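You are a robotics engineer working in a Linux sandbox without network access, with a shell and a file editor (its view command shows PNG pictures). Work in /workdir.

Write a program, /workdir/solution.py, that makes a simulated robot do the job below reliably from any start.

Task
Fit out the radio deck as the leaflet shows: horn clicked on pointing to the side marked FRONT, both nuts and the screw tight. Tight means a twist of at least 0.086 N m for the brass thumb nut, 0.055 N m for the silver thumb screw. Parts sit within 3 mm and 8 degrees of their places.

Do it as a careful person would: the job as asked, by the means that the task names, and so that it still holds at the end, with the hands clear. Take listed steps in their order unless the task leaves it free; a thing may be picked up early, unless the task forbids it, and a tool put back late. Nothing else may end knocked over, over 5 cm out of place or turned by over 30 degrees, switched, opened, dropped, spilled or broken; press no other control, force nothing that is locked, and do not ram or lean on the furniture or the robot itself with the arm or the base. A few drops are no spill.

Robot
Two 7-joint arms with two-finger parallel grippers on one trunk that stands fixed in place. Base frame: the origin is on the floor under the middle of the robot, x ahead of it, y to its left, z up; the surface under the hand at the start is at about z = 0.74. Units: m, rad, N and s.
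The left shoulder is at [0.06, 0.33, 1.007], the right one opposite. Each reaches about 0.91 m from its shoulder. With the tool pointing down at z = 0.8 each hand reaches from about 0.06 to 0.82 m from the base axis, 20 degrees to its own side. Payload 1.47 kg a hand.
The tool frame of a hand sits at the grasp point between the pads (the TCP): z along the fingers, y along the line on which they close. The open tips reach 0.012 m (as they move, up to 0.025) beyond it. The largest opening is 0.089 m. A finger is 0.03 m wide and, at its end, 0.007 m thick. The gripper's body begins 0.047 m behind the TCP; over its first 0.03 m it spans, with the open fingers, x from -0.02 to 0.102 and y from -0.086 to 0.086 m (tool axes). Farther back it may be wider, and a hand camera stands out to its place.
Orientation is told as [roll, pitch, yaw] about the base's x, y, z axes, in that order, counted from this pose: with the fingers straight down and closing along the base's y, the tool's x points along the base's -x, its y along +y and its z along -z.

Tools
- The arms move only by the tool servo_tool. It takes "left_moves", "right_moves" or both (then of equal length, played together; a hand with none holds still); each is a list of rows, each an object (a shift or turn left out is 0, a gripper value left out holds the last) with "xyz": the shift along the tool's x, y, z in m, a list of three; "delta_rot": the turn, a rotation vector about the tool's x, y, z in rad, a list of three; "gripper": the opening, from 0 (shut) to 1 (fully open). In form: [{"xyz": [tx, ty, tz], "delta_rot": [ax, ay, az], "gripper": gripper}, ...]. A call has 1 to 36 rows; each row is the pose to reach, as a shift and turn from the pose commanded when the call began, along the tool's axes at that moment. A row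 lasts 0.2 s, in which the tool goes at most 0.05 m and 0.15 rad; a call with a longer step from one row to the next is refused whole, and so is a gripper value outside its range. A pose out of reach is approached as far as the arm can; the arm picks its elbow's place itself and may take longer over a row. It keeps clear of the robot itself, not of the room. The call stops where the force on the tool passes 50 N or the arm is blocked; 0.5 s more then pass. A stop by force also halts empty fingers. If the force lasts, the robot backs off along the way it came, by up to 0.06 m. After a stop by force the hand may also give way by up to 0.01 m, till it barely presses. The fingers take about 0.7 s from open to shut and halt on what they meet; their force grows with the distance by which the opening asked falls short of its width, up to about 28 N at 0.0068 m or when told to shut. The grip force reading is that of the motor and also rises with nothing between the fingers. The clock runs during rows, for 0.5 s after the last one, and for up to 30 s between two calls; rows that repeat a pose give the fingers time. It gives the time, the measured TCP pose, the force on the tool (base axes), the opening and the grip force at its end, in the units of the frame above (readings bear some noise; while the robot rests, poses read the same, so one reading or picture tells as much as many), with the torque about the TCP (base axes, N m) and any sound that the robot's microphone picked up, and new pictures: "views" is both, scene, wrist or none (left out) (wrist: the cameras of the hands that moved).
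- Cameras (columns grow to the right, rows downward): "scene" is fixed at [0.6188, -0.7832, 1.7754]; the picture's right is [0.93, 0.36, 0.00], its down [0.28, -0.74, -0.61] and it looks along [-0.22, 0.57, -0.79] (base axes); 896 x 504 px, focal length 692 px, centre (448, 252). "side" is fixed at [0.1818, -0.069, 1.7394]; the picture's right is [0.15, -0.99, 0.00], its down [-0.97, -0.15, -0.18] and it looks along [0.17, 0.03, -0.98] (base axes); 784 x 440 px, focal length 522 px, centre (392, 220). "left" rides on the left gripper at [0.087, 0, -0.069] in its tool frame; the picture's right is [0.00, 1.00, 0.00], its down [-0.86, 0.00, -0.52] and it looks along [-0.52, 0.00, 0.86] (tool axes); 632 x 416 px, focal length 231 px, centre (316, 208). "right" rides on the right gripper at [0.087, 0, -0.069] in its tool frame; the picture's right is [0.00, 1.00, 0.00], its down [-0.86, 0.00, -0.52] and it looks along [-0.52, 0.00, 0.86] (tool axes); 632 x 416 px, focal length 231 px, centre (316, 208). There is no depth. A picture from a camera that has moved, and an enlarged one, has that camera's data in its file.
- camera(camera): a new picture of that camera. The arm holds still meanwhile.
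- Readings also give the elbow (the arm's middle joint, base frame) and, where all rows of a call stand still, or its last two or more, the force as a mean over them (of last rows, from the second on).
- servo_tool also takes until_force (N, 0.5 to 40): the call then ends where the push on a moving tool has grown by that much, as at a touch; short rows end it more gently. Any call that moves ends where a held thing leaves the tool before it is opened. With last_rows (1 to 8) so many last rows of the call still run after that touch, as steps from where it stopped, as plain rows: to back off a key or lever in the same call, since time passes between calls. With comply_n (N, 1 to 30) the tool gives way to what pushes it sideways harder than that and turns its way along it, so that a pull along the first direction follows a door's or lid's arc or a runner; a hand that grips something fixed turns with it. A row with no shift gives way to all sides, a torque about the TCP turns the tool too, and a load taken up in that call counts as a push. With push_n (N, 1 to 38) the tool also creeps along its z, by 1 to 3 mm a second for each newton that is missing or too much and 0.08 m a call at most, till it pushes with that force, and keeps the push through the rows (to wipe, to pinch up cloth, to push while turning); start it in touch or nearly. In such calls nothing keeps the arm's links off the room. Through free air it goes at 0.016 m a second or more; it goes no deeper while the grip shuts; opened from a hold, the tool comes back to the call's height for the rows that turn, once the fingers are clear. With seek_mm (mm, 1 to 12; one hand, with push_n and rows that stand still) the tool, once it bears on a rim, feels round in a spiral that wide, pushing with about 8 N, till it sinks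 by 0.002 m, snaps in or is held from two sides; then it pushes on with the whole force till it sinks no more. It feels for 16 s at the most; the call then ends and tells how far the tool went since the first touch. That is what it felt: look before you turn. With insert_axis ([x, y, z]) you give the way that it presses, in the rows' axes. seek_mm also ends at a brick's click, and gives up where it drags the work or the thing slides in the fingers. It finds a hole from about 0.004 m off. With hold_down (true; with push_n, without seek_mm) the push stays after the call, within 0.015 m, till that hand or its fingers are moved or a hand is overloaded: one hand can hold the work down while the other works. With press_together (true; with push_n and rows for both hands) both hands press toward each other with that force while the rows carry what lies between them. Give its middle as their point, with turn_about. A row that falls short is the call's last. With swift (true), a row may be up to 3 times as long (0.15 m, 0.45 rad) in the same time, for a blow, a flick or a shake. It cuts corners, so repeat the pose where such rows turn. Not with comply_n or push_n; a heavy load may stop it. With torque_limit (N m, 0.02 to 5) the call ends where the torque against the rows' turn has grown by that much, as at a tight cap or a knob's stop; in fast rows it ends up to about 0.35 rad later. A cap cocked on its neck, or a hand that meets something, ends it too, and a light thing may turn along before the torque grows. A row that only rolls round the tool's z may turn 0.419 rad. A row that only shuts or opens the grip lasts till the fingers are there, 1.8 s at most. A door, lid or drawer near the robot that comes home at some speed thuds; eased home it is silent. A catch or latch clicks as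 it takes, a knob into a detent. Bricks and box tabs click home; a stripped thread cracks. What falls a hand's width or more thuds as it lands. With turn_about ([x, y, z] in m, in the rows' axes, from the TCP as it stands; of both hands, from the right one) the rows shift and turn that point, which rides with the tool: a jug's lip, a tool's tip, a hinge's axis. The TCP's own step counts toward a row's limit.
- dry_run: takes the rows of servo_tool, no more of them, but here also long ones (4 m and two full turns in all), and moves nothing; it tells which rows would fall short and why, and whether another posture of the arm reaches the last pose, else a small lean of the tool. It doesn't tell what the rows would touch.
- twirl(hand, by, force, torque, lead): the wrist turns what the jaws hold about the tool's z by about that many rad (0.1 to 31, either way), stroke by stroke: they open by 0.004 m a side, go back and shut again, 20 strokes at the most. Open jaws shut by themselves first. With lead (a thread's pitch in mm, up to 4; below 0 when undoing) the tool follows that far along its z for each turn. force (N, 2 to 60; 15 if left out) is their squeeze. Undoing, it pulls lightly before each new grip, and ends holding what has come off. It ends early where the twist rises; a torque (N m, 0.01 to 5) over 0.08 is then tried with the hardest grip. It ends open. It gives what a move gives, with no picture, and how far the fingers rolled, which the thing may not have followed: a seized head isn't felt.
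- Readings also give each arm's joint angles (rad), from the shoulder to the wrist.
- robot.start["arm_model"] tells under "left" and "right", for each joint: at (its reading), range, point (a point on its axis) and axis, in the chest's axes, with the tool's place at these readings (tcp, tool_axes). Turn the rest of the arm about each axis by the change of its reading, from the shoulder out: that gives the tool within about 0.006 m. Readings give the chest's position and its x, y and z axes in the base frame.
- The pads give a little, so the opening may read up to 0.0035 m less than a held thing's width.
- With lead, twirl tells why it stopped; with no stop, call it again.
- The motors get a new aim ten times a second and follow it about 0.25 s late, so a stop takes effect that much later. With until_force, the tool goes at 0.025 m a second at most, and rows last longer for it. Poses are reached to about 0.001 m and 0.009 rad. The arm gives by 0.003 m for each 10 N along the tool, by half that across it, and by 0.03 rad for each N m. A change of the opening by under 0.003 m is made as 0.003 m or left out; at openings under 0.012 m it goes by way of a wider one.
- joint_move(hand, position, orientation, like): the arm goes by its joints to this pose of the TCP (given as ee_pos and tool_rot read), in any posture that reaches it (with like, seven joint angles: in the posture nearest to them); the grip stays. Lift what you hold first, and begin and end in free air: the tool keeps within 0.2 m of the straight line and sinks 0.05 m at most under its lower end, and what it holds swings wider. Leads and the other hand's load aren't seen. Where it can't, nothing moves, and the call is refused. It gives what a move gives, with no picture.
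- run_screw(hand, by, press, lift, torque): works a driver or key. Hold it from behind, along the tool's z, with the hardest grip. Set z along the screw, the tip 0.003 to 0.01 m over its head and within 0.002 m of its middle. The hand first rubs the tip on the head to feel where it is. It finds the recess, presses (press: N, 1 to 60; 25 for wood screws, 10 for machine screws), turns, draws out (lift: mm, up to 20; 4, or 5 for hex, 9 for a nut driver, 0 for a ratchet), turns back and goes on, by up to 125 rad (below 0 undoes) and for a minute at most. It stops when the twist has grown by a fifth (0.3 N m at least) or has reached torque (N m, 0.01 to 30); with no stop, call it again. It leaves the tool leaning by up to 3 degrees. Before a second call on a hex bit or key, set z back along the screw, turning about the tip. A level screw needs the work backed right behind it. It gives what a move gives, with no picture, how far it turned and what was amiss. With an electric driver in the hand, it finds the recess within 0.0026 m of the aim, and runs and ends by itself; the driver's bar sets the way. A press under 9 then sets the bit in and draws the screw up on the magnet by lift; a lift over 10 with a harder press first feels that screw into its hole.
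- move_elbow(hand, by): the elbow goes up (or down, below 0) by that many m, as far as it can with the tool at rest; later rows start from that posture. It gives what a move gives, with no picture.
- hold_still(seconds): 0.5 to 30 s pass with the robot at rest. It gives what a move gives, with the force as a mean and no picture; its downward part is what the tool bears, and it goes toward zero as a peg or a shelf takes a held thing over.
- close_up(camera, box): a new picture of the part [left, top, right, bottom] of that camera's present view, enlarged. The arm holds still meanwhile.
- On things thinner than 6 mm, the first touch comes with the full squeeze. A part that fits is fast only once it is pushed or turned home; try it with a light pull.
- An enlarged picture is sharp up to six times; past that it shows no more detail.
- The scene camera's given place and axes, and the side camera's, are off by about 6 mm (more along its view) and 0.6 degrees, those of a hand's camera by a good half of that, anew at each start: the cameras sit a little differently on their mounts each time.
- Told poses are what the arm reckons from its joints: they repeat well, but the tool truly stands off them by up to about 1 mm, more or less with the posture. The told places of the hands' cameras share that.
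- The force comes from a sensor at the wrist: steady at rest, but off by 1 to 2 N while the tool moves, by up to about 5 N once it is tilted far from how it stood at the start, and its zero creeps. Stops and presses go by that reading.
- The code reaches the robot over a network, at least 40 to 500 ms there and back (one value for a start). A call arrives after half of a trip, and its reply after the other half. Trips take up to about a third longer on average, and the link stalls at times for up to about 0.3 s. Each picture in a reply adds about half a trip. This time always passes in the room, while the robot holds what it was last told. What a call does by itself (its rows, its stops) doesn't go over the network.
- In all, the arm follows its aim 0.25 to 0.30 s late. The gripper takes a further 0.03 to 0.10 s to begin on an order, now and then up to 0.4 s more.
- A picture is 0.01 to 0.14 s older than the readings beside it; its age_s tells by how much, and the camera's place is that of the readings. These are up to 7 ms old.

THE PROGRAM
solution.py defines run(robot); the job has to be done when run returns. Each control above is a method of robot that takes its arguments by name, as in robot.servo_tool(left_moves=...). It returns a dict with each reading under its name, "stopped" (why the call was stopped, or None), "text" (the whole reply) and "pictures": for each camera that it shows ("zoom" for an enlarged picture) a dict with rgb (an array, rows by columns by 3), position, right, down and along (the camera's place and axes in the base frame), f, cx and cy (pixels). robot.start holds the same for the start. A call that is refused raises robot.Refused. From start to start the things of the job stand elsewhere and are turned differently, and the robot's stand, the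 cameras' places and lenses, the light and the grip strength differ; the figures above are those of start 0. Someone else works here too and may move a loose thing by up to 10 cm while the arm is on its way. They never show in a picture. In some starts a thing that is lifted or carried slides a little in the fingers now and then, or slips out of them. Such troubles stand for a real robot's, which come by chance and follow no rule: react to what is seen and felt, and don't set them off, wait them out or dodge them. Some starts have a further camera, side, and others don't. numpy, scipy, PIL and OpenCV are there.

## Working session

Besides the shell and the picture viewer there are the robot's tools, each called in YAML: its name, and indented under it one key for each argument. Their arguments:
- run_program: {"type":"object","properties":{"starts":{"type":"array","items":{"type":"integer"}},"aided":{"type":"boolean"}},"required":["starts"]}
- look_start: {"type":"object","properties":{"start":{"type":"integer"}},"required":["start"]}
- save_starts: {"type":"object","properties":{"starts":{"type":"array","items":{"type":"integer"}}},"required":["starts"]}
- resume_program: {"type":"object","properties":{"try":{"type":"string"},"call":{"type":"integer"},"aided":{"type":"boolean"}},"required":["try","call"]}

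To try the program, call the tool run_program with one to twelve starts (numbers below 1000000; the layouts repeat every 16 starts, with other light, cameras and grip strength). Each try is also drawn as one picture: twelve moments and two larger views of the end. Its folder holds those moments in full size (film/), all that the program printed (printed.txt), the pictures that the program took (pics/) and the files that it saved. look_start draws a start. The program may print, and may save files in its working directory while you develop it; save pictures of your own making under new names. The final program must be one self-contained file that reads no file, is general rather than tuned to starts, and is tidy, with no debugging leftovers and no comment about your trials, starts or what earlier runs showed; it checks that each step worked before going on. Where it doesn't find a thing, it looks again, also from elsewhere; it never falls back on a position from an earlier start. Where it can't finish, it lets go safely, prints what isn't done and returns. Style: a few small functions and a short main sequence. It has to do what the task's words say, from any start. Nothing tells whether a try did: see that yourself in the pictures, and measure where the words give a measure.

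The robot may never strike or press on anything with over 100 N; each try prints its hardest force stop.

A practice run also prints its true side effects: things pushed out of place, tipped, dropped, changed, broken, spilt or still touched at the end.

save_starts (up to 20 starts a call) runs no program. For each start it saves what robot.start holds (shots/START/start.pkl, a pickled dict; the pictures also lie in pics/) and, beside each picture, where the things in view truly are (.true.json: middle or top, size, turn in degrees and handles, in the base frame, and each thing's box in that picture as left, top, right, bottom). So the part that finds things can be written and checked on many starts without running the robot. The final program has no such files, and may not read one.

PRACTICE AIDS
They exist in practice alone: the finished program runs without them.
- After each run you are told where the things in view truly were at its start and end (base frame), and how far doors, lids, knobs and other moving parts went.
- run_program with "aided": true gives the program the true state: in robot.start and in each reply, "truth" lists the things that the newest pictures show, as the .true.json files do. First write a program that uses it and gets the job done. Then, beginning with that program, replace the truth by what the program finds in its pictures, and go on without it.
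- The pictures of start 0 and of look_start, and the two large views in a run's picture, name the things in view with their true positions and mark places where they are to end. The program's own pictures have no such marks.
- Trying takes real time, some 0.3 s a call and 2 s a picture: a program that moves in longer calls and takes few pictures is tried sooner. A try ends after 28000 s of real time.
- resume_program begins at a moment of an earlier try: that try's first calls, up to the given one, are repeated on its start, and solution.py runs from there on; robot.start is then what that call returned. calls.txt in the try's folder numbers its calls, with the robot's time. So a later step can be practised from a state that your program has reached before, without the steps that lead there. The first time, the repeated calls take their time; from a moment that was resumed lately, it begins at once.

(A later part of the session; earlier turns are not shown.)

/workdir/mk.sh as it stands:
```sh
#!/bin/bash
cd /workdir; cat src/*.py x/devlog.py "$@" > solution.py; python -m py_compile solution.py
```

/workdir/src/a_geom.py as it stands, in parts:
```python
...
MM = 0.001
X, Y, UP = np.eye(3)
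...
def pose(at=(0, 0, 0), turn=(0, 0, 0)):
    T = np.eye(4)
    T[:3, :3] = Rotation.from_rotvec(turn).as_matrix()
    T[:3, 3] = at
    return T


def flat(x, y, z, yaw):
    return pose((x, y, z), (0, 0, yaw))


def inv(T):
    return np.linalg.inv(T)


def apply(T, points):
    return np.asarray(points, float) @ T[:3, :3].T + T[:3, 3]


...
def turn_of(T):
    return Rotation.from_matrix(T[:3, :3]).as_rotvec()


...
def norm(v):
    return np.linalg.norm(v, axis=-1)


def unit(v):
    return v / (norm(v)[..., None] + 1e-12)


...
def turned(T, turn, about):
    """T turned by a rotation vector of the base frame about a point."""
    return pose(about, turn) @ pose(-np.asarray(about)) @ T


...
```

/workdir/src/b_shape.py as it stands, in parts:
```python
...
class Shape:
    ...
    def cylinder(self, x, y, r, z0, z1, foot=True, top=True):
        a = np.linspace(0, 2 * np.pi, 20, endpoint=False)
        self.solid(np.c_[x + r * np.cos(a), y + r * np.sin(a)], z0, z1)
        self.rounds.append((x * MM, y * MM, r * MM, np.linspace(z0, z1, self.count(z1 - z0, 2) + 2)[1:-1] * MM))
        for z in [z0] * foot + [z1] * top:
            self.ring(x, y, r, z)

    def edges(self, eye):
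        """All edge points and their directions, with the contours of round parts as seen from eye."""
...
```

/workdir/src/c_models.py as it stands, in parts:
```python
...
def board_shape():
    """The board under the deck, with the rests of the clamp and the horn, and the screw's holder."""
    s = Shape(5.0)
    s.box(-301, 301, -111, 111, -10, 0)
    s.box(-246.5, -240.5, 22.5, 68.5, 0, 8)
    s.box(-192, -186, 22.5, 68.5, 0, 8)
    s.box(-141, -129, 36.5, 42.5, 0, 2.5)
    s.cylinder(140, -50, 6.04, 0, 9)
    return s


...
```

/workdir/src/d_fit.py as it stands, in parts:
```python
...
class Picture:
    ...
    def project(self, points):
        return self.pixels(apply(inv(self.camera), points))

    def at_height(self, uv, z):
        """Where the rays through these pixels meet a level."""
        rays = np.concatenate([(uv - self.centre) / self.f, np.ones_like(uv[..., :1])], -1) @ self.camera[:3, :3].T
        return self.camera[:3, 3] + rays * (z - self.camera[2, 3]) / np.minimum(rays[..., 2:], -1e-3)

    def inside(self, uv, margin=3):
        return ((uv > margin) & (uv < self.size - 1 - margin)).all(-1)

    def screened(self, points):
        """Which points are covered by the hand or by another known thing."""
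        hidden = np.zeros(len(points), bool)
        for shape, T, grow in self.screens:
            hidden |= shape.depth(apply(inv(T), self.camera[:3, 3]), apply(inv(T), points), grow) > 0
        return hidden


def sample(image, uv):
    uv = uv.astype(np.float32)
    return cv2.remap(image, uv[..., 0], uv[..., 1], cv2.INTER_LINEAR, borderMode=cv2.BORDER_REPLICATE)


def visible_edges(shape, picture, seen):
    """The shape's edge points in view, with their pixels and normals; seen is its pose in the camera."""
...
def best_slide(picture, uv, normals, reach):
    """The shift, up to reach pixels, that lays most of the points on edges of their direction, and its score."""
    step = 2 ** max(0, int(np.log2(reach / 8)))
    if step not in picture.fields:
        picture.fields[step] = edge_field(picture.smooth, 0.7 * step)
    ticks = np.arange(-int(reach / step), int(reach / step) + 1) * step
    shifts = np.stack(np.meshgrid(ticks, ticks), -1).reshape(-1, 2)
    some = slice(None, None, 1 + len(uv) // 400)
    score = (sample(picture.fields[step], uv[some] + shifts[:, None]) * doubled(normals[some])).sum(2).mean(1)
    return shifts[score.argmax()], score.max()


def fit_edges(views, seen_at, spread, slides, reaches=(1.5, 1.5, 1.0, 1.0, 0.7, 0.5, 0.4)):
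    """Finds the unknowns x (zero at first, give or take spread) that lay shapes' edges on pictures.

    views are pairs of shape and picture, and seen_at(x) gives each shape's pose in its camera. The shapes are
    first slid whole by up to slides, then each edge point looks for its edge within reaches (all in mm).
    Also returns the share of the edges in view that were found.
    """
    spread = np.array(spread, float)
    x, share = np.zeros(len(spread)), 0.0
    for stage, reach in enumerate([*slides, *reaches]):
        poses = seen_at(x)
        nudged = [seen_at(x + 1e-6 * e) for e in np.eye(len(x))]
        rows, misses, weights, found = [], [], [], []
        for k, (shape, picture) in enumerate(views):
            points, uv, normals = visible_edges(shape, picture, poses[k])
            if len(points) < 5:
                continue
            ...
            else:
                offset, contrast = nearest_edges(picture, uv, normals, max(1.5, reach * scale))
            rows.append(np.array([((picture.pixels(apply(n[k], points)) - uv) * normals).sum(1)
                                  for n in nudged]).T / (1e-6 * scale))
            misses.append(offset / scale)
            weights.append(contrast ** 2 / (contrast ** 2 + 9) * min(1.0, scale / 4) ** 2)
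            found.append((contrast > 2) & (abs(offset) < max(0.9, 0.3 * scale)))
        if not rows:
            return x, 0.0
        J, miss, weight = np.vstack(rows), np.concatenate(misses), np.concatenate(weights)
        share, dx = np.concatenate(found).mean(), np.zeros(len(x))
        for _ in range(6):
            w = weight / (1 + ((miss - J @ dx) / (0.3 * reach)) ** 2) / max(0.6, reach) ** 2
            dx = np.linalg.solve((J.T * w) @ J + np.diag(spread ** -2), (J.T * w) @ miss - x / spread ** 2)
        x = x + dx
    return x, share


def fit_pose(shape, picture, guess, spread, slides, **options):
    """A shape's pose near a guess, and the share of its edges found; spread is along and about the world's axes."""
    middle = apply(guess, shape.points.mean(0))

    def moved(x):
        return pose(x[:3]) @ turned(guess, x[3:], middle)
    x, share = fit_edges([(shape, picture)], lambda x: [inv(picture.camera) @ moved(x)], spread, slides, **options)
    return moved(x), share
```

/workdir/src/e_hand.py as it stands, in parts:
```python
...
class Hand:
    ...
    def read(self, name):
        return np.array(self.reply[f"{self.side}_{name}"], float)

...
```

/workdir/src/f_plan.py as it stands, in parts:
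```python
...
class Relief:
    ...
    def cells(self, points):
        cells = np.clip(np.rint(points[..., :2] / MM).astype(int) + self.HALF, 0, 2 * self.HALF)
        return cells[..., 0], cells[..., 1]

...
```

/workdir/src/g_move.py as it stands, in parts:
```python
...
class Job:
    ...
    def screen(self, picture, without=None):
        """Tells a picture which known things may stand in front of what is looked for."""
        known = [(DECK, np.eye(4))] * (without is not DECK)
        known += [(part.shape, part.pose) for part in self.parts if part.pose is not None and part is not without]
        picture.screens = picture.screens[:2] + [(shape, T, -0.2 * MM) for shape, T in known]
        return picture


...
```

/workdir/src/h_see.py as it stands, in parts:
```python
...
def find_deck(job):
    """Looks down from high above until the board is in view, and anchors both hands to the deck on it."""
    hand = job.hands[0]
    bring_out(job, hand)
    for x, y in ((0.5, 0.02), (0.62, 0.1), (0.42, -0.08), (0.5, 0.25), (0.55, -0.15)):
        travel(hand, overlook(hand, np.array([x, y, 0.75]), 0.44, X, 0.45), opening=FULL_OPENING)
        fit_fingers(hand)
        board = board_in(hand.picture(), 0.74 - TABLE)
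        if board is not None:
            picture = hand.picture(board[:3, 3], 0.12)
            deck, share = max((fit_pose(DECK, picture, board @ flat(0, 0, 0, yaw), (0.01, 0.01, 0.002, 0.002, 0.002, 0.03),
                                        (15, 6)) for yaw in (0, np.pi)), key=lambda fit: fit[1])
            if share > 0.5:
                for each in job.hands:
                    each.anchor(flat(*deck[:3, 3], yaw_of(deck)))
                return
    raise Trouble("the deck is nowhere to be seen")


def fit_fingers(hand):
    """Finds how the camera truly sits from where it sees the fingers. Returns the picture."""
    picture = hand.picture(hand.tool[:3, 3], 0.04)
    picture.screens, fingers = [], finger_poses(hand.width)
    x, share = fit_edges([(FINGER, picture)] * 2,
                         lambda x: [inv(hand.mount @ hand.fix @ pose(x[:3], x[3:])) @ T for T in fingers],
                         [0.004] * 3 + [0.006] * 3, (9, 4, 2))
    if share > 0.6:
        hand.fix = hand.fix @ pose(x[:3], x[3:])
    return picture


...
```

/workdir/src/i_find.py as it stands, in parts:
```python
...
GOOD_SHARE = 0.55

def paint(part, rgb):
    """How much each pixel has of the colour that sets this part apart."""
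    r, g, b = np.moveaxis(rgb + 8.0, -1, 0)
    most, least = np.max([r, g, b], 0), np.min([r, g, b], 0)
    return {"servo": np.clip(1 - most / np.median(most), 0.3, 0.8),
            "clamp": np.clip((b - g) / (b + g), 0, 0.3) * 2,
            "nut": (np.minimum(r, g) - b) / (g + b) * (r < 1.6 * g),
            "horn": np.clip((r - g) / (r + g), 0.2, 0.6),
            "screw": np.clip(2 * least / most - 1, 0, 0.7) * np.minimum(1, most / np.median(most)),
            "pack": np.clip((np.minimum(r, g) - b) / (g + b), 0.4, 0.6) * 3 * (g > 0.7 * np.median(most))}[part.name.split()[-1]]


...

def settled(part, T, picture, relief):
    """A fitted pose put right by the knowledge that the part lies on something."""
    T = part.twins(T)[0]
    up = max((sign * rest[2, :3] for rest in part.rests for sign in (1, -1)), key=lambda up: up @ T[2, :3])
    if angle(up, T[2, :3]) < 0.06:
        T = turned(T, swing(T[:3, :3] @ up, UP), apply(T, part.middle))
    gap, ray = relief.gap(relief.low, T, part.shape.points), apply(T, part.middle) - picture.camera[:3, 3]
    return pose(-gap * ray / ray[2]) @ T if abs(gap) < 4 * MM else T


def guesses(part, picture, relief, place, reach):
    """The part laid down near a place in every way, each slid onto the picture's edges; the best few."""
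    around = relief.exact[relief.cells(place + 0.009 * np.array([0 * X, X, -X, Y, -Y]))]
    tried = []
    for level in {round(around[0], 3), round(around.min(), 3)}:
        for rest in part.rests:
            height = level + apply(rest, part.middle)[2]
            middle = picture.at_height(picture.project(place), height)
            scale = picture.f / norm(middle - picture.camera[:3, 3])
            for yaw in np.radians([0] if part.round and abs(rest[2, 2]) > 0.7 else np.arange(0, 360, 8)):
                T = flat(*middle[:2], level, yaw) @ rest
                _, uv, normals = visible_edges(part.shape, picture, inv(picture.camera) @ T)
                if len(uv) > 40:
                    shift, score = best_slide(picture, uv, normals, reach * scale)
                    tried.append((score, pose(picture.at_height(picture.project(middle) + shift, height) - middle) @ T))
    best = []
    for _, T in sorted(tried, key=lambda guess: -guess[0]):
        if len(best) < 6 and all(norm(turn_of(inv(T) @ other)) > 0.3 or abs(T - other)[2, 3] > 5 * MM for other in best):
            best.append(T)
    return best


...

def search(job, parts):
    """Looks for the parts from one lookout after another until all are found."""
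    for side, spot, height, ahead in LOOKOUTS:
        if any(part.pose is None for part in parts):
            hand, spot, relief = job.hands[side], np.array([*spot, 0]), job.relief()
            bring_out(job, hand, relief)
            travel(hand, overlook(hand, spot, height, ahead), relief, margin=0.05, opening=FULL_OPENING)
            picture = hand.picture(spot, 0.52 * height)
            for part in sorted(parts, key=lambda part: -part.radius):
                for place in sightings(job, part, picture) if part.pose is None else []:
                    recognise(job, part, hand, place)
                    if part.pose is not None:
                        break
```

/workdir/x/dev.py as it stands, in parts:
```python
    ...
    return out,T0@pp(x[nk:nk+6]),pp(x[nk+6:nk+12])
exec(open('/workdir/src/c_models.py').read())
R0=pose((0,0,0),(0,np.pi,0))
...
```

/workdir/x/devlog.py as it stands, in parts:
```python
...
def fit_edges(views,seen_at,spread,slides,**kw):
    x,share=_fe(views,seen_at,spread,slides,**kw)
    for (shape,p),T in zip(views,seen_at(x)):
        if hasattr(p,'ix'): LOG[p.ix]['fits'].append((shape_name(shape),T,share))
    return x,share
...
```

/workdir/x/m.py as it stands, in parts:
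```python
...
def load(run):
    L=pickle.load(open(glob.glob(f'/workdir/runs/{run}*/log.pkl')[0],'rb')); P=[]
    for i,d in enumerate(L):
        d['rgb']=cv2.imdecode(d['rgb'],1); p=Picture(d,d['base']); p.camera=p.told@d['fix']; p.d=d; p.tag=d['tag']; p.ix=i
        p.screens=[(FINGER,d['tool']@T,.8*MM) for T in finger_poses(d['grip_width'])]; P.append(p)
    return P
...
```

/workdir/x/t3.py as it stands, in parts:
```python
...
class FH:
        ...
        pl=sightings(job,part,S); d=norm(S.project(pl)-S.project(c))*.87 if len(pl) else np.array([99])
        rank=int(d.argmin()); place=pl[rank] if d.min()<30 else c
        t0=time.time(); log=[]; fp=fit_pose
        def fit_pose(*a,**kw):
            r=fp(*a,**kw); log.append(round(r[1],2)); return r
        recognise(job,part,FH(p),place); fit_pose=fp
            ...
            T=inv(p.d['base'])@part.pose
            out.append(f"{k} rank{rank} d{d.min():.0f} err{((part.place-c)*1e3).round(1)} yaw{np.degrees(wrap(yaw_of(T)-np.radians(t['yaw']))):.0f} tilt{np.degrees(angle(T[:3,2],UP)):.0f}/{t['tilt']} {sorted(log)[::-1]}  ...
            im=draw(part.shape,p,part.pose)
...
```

View /workdir/v/a.png

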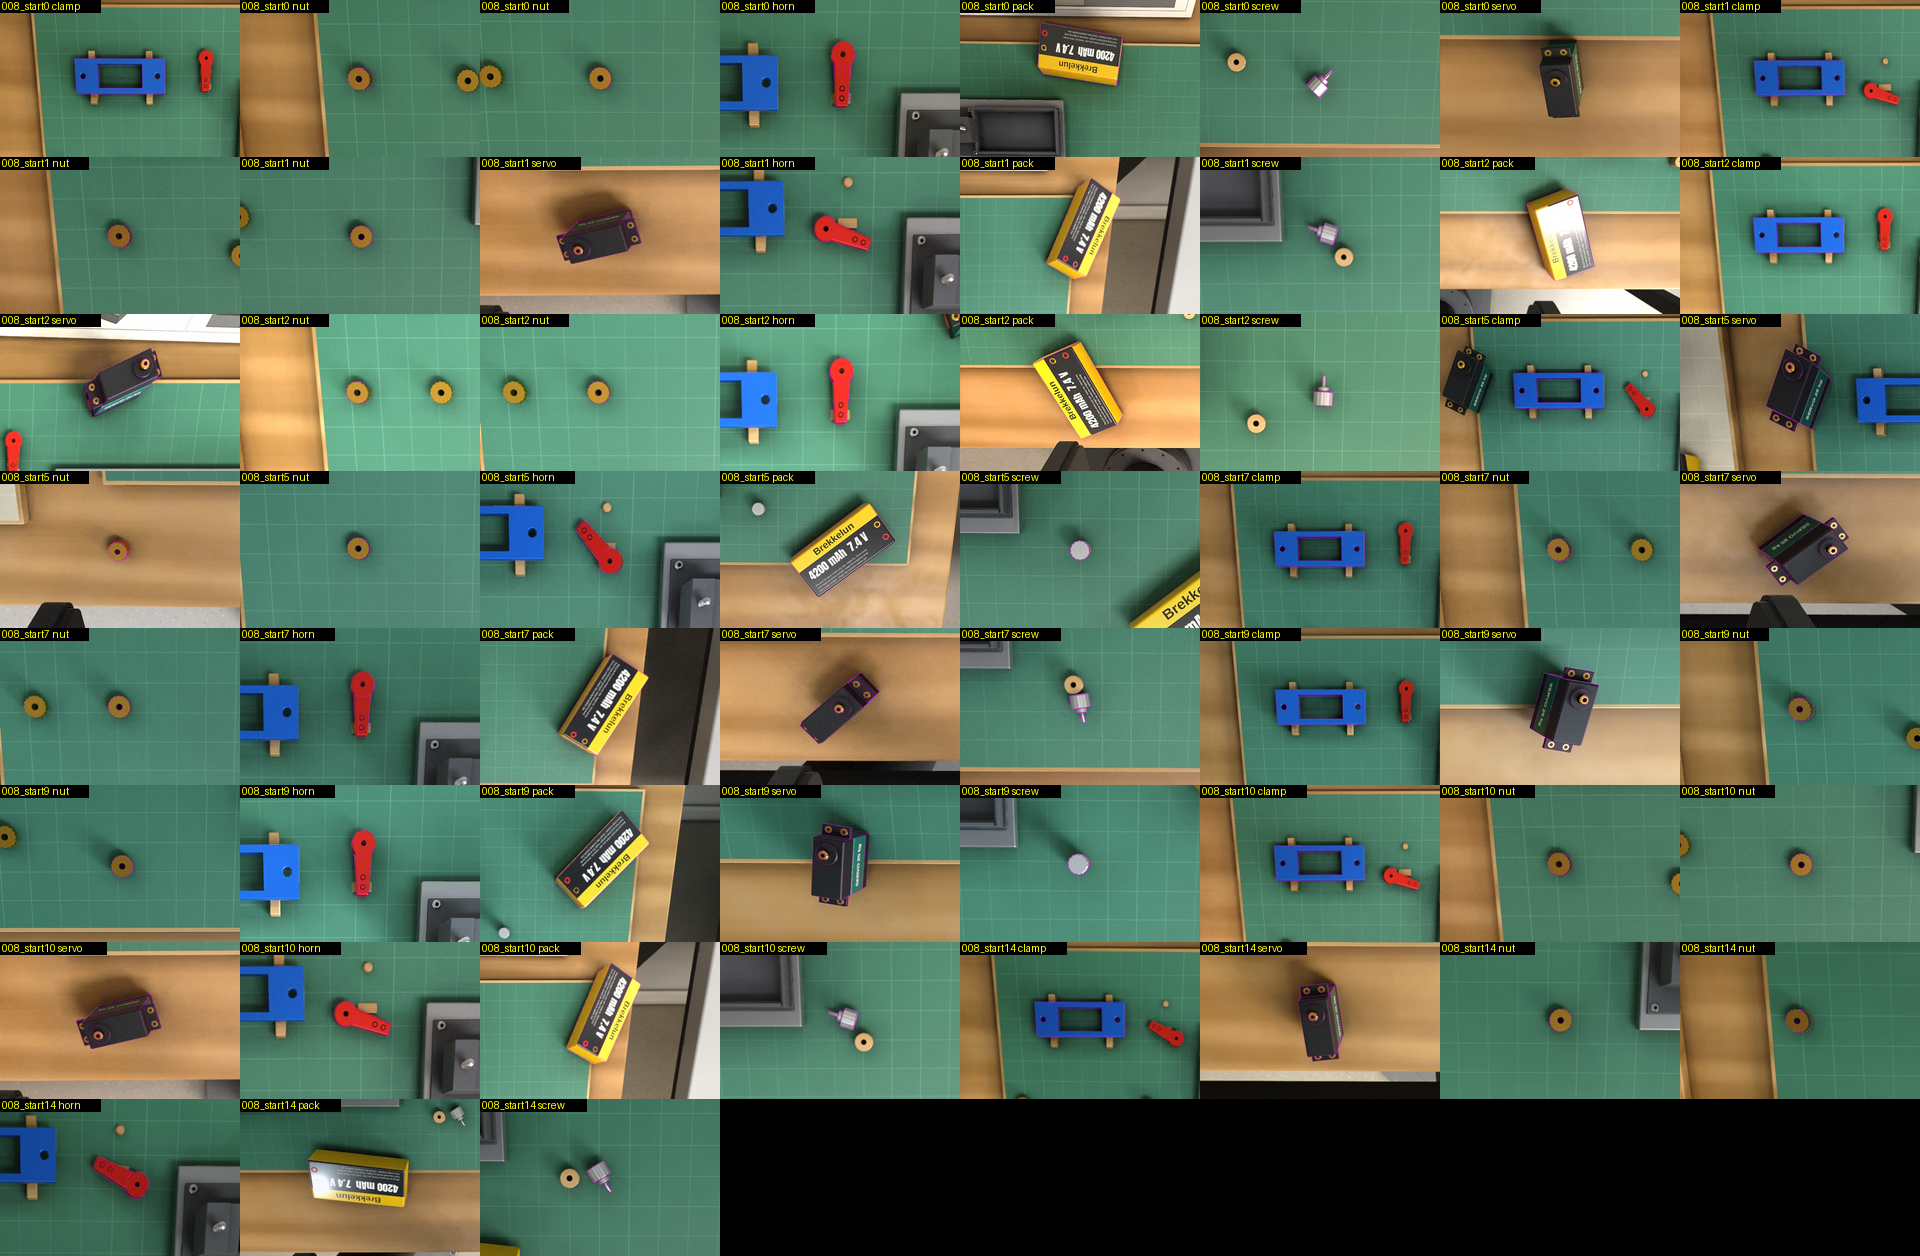

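```bash
cd /workdir && python - <<'E'
s=open('x/m.py').read()
s=s.replace("glob.glob(f'/workdir/runs/{run}*/log.pkl')[0]","(glob.glob(f'/workdir/runs/{run}/log.pkl')+glob.glob(f'/workdir/runs/{run}*/log.pkl'))[0]")
open('x/m.py','w').write(s)
s=open('src/c_models.py').read()
s=s.replace("    s.cylinder(140, -50","    s.cylinder(-135, 62, 2.5, 0, 3)\n    s.cylinder(140, -50")
open('src/c_models.py','w').write(s)
s=open('src/d_fit.py').read()
s=s.replace("score.max()","score.max() * len(uv)")
s=s.replace("    Also returns the share of the edges in view that were found.","    Also returns, for each edge point in view, whether it was found.")
s=s.replace("x, share = np.zeros(len(spread)), 0.0","x = np.zeros(len(spread))").replace("return x, 0.0","return x, np.zeros(1, bool)")
s=s.replace("share, dx = np.concatenate(found).mean(), np.zeros(len(x))","dx = np.zeros(len(x))")
s=s.replace("        x = x + dx\n    return x, share","        x = x + dx\n    return x, np.concatenate(found)")
s=s.replace("and the share of its edges found","and which of its edges were found").replace("    x, share = fit_edges([(shape","    x, found = fit_edges([(shape").replace("return moved(x), share","return moved(x), found")
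open('src/d_fit.py','w').write(s)
s=open('src/h_see.py').read()
s=s.replace("deck, share = max(","deck, found = max(").replace("key=lambda fit: fit[1])","key=lambda fit: fit[1].mean())").replace("x, share =","x, found =").replace("if share","if found.mean()")
open('src/h_see.py','w').write(s)
s=open('x/devlog.py').read()
s=s.replace("T,share))","T,share.mean()))")
open('x/devlog.py','w').write(s)
s=open('src/i_find.py').read()
a=s.index('def paint'); b=s.index('def settled')
s=s[:a]+'''def stands_out(image, size):
    """What is left of an image when all patches wider than size are taken away."""
    return cv2.morphologyEx(image.astype(np.float32), cv2.MORPH_TOPHAT, np.ones((int(size), int(size))))


def paint(part, rgb):
    """How much each cell (1 mm) of a plan of the table has of the look that sets this part apart."""
    r, g, b = np.moveaxis(rgb + 8.0, -1, 0)
    most, least = np.max([r, g, b], 0), np.min([r, g, b], 0)
    light, yellow = most / np.median(most), (np.minimum(r, g) - b) / (g + b)
    if part.name == "servo":
        return stands_out(np.clip(0.7 - light, 0, 0.3), 58) * 3
    if part.name == "clamp":
        return np.clip((b - g) / (b + g), 0, 0.2) * 5
    if part.name == "horn":
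        return np.clip((r - g) / (r + g) - 0.25, 0, 0.2) * 5
    if part.name == "screw":
        return stands_out(np.clip(2 * least / most - 1, 0, 0.7) * np.minimum(1, light), 21)
    if part.name == "pack":
        return np.clip((g - b - 0.6 * abs(r - g)) / (g + b) - 0.25, 0, 0.15) * 7 * (light > 0.6)
    bore = np.minimum(stands_out(-np.log(light), 7), cv2.blur(np.clip(yellow, 0, 0.2), (9, 9)) * 5)
    return stands_out(yellow, 19) + 2 * np.maximum(0, bore - 0.15)


def sightings(job, part, picture, count=4):
    """The places where a picture shows a patch of the part's look and size, the likeliest first."""
    points = np.moveaxis(np.mgrid[-0.4:0.48:MM, -0.3:0.135:MM], 0, -1)
    points = np.dstack([points, np.full(points.shape[:2], part.middle[2])])
    uv = picture.project(points)
    score = cv2.GaussianBlur(paint(part, sample(picture.smooth, uv)), (0, 0), 0.45 * part.radius / MM)
    peaks = (score == ndimage.maximum_filter(score, int(1.5 * part.radius / MM))) & (score > 0.05)
    peaks &= picture.inside(uv) & (points[..., 0] > -0.35)
    places, score = points[peaks], score[peaks]
    score = score * np.where(job.screen(picture, part).screened(places), 0.2, 1)
    return places[np.argsort(-score)[:count]]


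'''+s[b:]
a=s.index('def guesses'); b=s.index('def search')
s=s[:a]+'''def slid(part, picture, T, reach):
    """A pose shifted across the view, by up to reach, onto the picture's edges, and how well it lies on them."""
    _, uv, normals = visible_edges(part.shape, picture, inv(picture.camera) @ T)
    if len(uv) < 30:
        return 0, T
    middle = apply(T, part.middle)
    shift, score = best_slide(picture, uv, normals, reach * picture.f / norm(middle - picture.camera[:3, 3]))
    return score, pose(picture.at_height(picture.project(middle) + shift, middle[2]) - middle) @ T


def tipped(part, picture, T):
    """Tips, turns and lifts a guess step by step while it lies better on the picture's edges."""
    reach = 0.001 + 0.1 * part.radius
    score, T = slid(part, picture, T, reach)
    for _ in range(6):
        middle = apply(T, part.middle)
        ray = unit(middle - picture.camera[:3, 3])
        steps = [turned(T, sign * turn, middle) for sign in (1, -1) for turn in (0.13 * X, 0.13 * Y, 0.05 * UP)]
        steps += [pose(sign * 0.006 * ray) @ T for sign in (1, -1) if not part.round]
        better, step = max((slid(part, picture, step, reach) for step in steps), key=lambda pair: pair[0])
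        if better < 1.01 * score:
            break
        score, T = better, step
    return T


def guesses(part, picture, relief, place, reach):
    """The part laid down near a place in every way, each slid onto the picture's edges; the best few."""
    around = relief.exact[relief.cells(place + 0.009 * np.array([0 * X, X, -X, Y, -Y]))]
    tried = []
    for level in {round(around[0], 3), round(around.min(), 3)}:
        for rest in part.rests:
            middle = picture.at_height(picture.project(place), level + apply(rest, part.middle)[2])
            for yaw in np.radians([0] if part.round and abs(rest[2, 2]) > 0.7 else np.arange(0, 360, 8)):
                score, T = slid(part, picture, flat(*middle[:2], level, yaw) @ rest, reach)
                tried.append((score * (1.2 if rest is part.rests[0] else 1), T))
    best = []
    for _, T in sorted(tried, key=lambda pair: -pair[0]):
        if len(best) < 6 and all(norm(turn_of(inv(T) @ other)) > 0.3 or abs(T - other)[2, 3] > 5 * MM for other in best):
            best.append(T)
    return [tipped(part, picture, T) for T in best]


def evidence(found):
    return found.sum() - 0.7 * (~found).sum()


def recognise(job, part, hand, place):
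    """Takes a close-up of a place and sets the part's pose from it, or to None where the part is not there."""
    relief, expected = job.relief(without=part), [] if part.pose is None else [part.pose]
    reach = 0.004 + 0.4 * part.radius
    picture = job.screen(hand.picture(place, part.radius + reach), part)
    part.pose, best = None, 0
    for k, guess in enumerate(expected + guesses(part, picture, relief, place, reach)):
        T, found = fit_pose(part.shape, picture, guess, (0.005, 0.005, 0.004, 0.1, 0.1, 0.15), (3,))
        worth = evidence(found) * (1.05 if k < len(expected) else 1)
        if found.mean() > GOOD_SHARE and worth > best:
            part.pose, best = settled(part, T, picture, relief), worth


'''+s[b:]
open('src/i_find.py','w').write(s)
s=open('x/t3.py').read()
s=s.replace("log.append(round(r[1],2))","log.append((int(evidence(r[1])),round(r[1].mean(),2)))").replace("{sorted(log)[::-1]}","{sorted(log)[::-1][:4]}").replace("d.min()<30","d.min()<35")
open('x/t3.py','w').write(s)
E
python x/t3.py 008_start0,008_start1,008_start2,008_start5,008_start7,008_start9,008_start10,008_start14 | tr -d '()'
```

```text
008_start0
   clamp rank0 d21 err[0.1 1.3 1.2] yaw0 tilt0/0 [434, 0.87, 434, 0.87, 271, 0.73, -93, 0.31] 2.5s
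   nut rank0 d2 err[-0.   0.8  1.1] yaw0 tilt0/0 [175, 0.98, 24, 0.5, 19, 0.48, 11, 0.45] 0.8s
   nut rank0 d2 err[0.1 1.  1.7] yaw179 tilt4/0 [152, 1.0, 48, 0.58, 48, 0.58, 34, 0.53] 0.7s
   horn rank0 d8 err[ 1.1  2.9 -2.8] yaw0 tilt5/0 [239, 0.81, 230, 0.84, 62, 0.54, 62, 0.54] 2.0s
   pack rank0 d19 err[ 0.9 -0.1  0.2] yaw0 tilt0/0 [379, 0.87, 340, 0.94, 303, 0.88, 273, 0.75] 3.0s
   screw rank2 d4 err[ 0.7 -0.9  0.3] yaw179 tilt90/90 [180, 0.9, 110, 0.69, 60, 0.69, 53, 0.56] 1.0s
   servo rank2 d5 err[ 0.5 -0.4  0.4] yaw0 tilt14/15 [472, 0.82, 281, 0.66, 100, 0.51, 65, 0.48] 5.1s
008_start1
   clamp rank0 d19 err[-1.6 -0.7  1.2] yaw0 tilt0/0 [400, 0.83, 400, 0.83, 395, 0.83, -22, 0.39] 2.5s
   horn rank0 d3 err[-0.3  0.5 -3.8] yaw-0 tilt10/0 [235, 0.89, 195, 0.89, 91, 0.6, 71, 0.57] 2.2s
   servo rank3 d6 err[-1.3 -0.6  0.9] yaw-0 tilt0/0 [466, 0.85, 361, 0.76, -47, 0.37, -71, 0.35] 4.4s
   nut rank0 d96 err[-1.8 -1.3  1.5] yaw59 tilt0/0 [176, 0.93, 52, 0.57, 25, 0.49, 20, 0.49] 0.9s
   nut rank0 d2 err[-1.9 -0.7  2. ] yaw0 tilt6/0 [154, 1.0, 38, 0.56, 38, 0.55, 30, 0.53] 0.9s
   pack rank0 d13 err[1.1 2.6 1.5] yaw-0 tilt0/0 [365, 0.91, 302, 0.96, 297, 0.95, 237, 0.74] 3.7s
   screw rank0 d1 err[ 1.4  1.6 -0.9] yaw0 tilt0/0 [103, 0.87, 88, 0.82, 69, 0.62, 61, 0.6] 1.1s
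008_start2
   pack rank0 d33 err[ 1.7 -0.4 -3. ] yaw1 tilt9/8 [348, 0.84, 303, 0.88, 301, 0.88, 253, 0.72] 6.4s
   clamp rank1 d20 err[-1.4  2.3 -4.7] yaw-180 tilt15/0 [322, 0.73, 320, 0.73, 17, 0.43, -115, 0.28] 2.6s
   servo rank1 d14 err[-0.1  0.7  0.2] yaw0 tilt0/0 [455, 0.81, 455, 0.81, 327, 0.7, 324, 0.69] 4.3s
   nut rank0 d2 err[-0.9  0.6  0.7] yaw-0 tilt0/0 [148, 0.95, 12, 0.45, 7, 0.43, 5, 0.43] 0.9s
   nut rank0 d2 err[-1.1  0.5  1.4] yaw-0 tilt7/0 [153, 1.0, 68, 0.65, 49, 0.64, 44, 0.57] 0.8s
   horn rank0 d5 err[-0.2  0.7  0.4] yaw0 tilt3/0 [231, 0.85, 229, 0.86, 73, 0.54, 70, 0.56] 2.8s
   pack rank0 d9 err[-0.9  1.  -3.8] yaw-56 tilt175/8 [281, 0.85, 274, 0.84, 246, 0.71, 239, 0.7] 4.4s
   screw rank1 d2 err[1.2 2.2 0.3] yaw-69 tilt90/90 [196, 0.94, 108, 0.69, 95, 0.67, 72, 0.6] 1.0s
008_start5
   clamp rank1 d19 err[-2.   3.5 -5.5] yaw-179 tilt16/0 [372, 0.78, 290, 0.75, 250, 0.68, -117, 0.28] 2.7s
   servo rank0 d4 err[-1.2  1.4  1. ] yaw-0 tilt0/0 [718, 0.96, 703, 0.95, 405, 0.79, 404, 0.79] 4.4s
   nut rank1 d2 err[-0.9  0.9  0.9] yaw140 tilt0/0 [149, 0.85, 56, 0.58, 56, 0.58, 53, 0.57] 0.9s
   nut rank0 d2 err[-1.2  1.2  1.8] yaw0 tilt7/0 [153, 1.0, 67, 0.65, 66, 0.65, 65, 0.64] 0.9s
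   horn rank0 d2 err[-1.1  2.8 -4.1] yaw-0 tilt10/19 [226, 0.87, 145, 0.78, 93, 0.62, 76, 0.57] 2.7s
   pack rank0 d16 err[ 1.9 -0.  -8.1] yaw0 tilt0/0 [361, 0.95, 252, 0.83, 248, 0.82, 239, 0.9] 3.1s
   screw rank1 d1 err[-1.  -0.2 -4.1] yaw0 tilt5/0 [82, 0.83, 70, 0.74, 65, 0.62, 40, 0.54] 1.2s
008_start7
   clamp rank0 d20 err[-0.1  0.7  0.9] yaw-180 tilt0/0 [394, 0.83, 383, 0.82, 178, 0.6, -31, 0.38] 3.0s
   nut rank0 d1 err[-0.5  0.6  1. ] yaw-0 tilt0/0 [148, 0.95, 38, 0.54, 36, 0.53, 35, 0.54] 0.8s
   servo rank2 d5 err[0.6 0.6 0.1] yaw0 tilt0/0 [455, 0.81, 378, 0.74, 124, 0.52, 27, 0.44] 3.5s
   nut rank0 d1 err[-0.6  0.5  1.7] yaw-0 tilt6/0 [152, 1.0, 53, 0.6, 49, 0.59, 47, 0.58] 0.8s
   horn rank0 d6 err[0.3 0.8 0.9] yaw-0 tilt5/0 [271, 0.87, 242, 0.86, 100, 0.62, 83, 0.58] 2.7s
   pack rank0 d18 err[0.5 0.4 0. ] yaw0 tilt0/0 [398, 0.91, 329, 0.95, 326, 0.94, 271, 0.75] 4.8s
   servo rank2 d2 err[-0.2 -0.2  0.3] yaw-0 tilt0/0 [394, 0.85, 308, 0.76, 71, 0.48, 48, 0.46] 4.2s
   screw rank0 d123 err[-0.4 -0.7  0.4] yaw-93 tilt90/90 [131, 0.77, 127, 0.76, 83, 0.62, 54, 0.58] 1.3s
008_start9
   clamp rank1 d21 err[ 0.7 -0.7  0.9] yaw0 tilt0/0 [497, 0.94, 497, 0.94, 494, 0.93, -42, 0.36] 2.6s
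   servo rank2 d11 err[ 1.6 -0.5  0.6] yaw0 tilt0/0 [503, 0.85, 382, 0.74, 137, 0.55, 106, 0.49] 3.9s
   nut rank0 d1 err[ 0.6 -0.9  0.9] yaw0 tilt0/0 [155, 0.98, 32, 0.52, 30, 0.5, 29, 0.51] 0.9s
   nut rank0 d1 err[ 0.6 -0.9  1.5] yaw103 tilt4/0 [152, 1.0, 92, 0.74, 87, 0.73, 68, 0.66] 0.9s
   horn rank0 d5 err[ 0.8 -0.3  0.5] yaw1 tilt0/0 [227, 0.84, 197, 0.83, 60, 0.54, 60, 0.51] 2.7s
   pack rank0 d16 err[-2.2  0.6  4.7] yaw-90 tilt174/0 [247, 0.8, 214, 0.78, 164, 0.63, 164, 0.63] 4.9s
   servo rank2 d7 err[-1.3 -0.2  0. ] yaw1 tilt0/0 [464, 0.82, 462, 0.82, 344, 0.72, 341, 0.71] 5.8s
   screw rank0 d1 err[-0.5  0.7  7.2] yaw0 tilt0/0 [116, 0.95, 103, 0.88, 53, 0.57, 51, 0.57] 1.1s
008_start10
   clamp rank0 d21 err[-1.1  2.3 -5.5] yaw-180 tilt16/0 [341, 0.76, 290, 0.72, 271, 0.74, -118, 0.28] 2.6s
   nut rank0 d2 err[-0.2 -0.   0.9] yaw57 tilt0/0 [143, 0.94, 34, 0.53, 34, 0.53, 33, 0.53] 0.9s
   nut rank0 d1 err[-0.1 -0.2  0.9] yaw156 tilt0/0 [153, 1.0, 46, 0.58, 35, 0.56, 19, 0.5] 0.8s
   servo rank1 d3 err[ 0.2 -0.   0.1] yaw0 tilt0/0 [389, 0.77, 292, 0.68, 38, 0.45, 24, 0.43] 4.4s
   horn rank0 d4 err[1.  0.9 1.5] yaw25 tilt168/6 [207, 0.92, 181, 0.78, 94, 0.61, 44, 0.51] 2.6s
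   pack rank0 d19 err[1.2 3.4 0.5] yaw-1 tilt14/14 [420, 0.92, 328, 0.92, 268, 0.74, 171, 0.62] 4.5s
   screw rank0 d4 err[0.3 2.8 1.3] yaw-1 tilt90/90 [139, 0.79, 96, 0.67, 52, 0.57, 48, 0.63] 1.1s
008_start14
   clamp rank0 d20 err[-1.6  2.8 -5.3] yaw0 tilt16/0 [339, 0.76, 336, 0.76, 169, 0.6, -135, 0.26] 2.5s
   servo rank3 d4 err[-0.1  0.9  1. ] yaw-0 tilt0/0 [420, 0.8, 415, 0.79, 327, 0.71, 0, 0.41] 5.0s
   nut rank2 d2 err[-0.3  0.7  1.5] yaw106 tilt0/0 [151, 1.0, 31, 0.52, 21, 0.49, 16, 0.47] 0.9s
   nut rank1 d2 err[-0.6  0.8  1.5] yaw-27 tilt0/0 [152, 0.87, 26, 0.52, 16, 0.46, 9, 0.44] 0.9s
   horn rank0 d4 err[-0.1  0.7  0.9] yaw-0 tilt0/0 [222, 0.87, 182, 0.86, 79, 0.58, 61, 0.54] 2.5s
   pack rank0 d16 err[ 1.3 -0.5  0.9] yaw180 tilt24/20 [226, 0.69, 144, 0.59, 139, 0.59, 105, 0.54] 6.6s
   screw rank1 d138 err[ 1.4 -0.5  0.9] yaw1 tilt90/90 [169, 0.86, 59, 0.59, 43, 0.52, 42, 0.52] 1.1s
```

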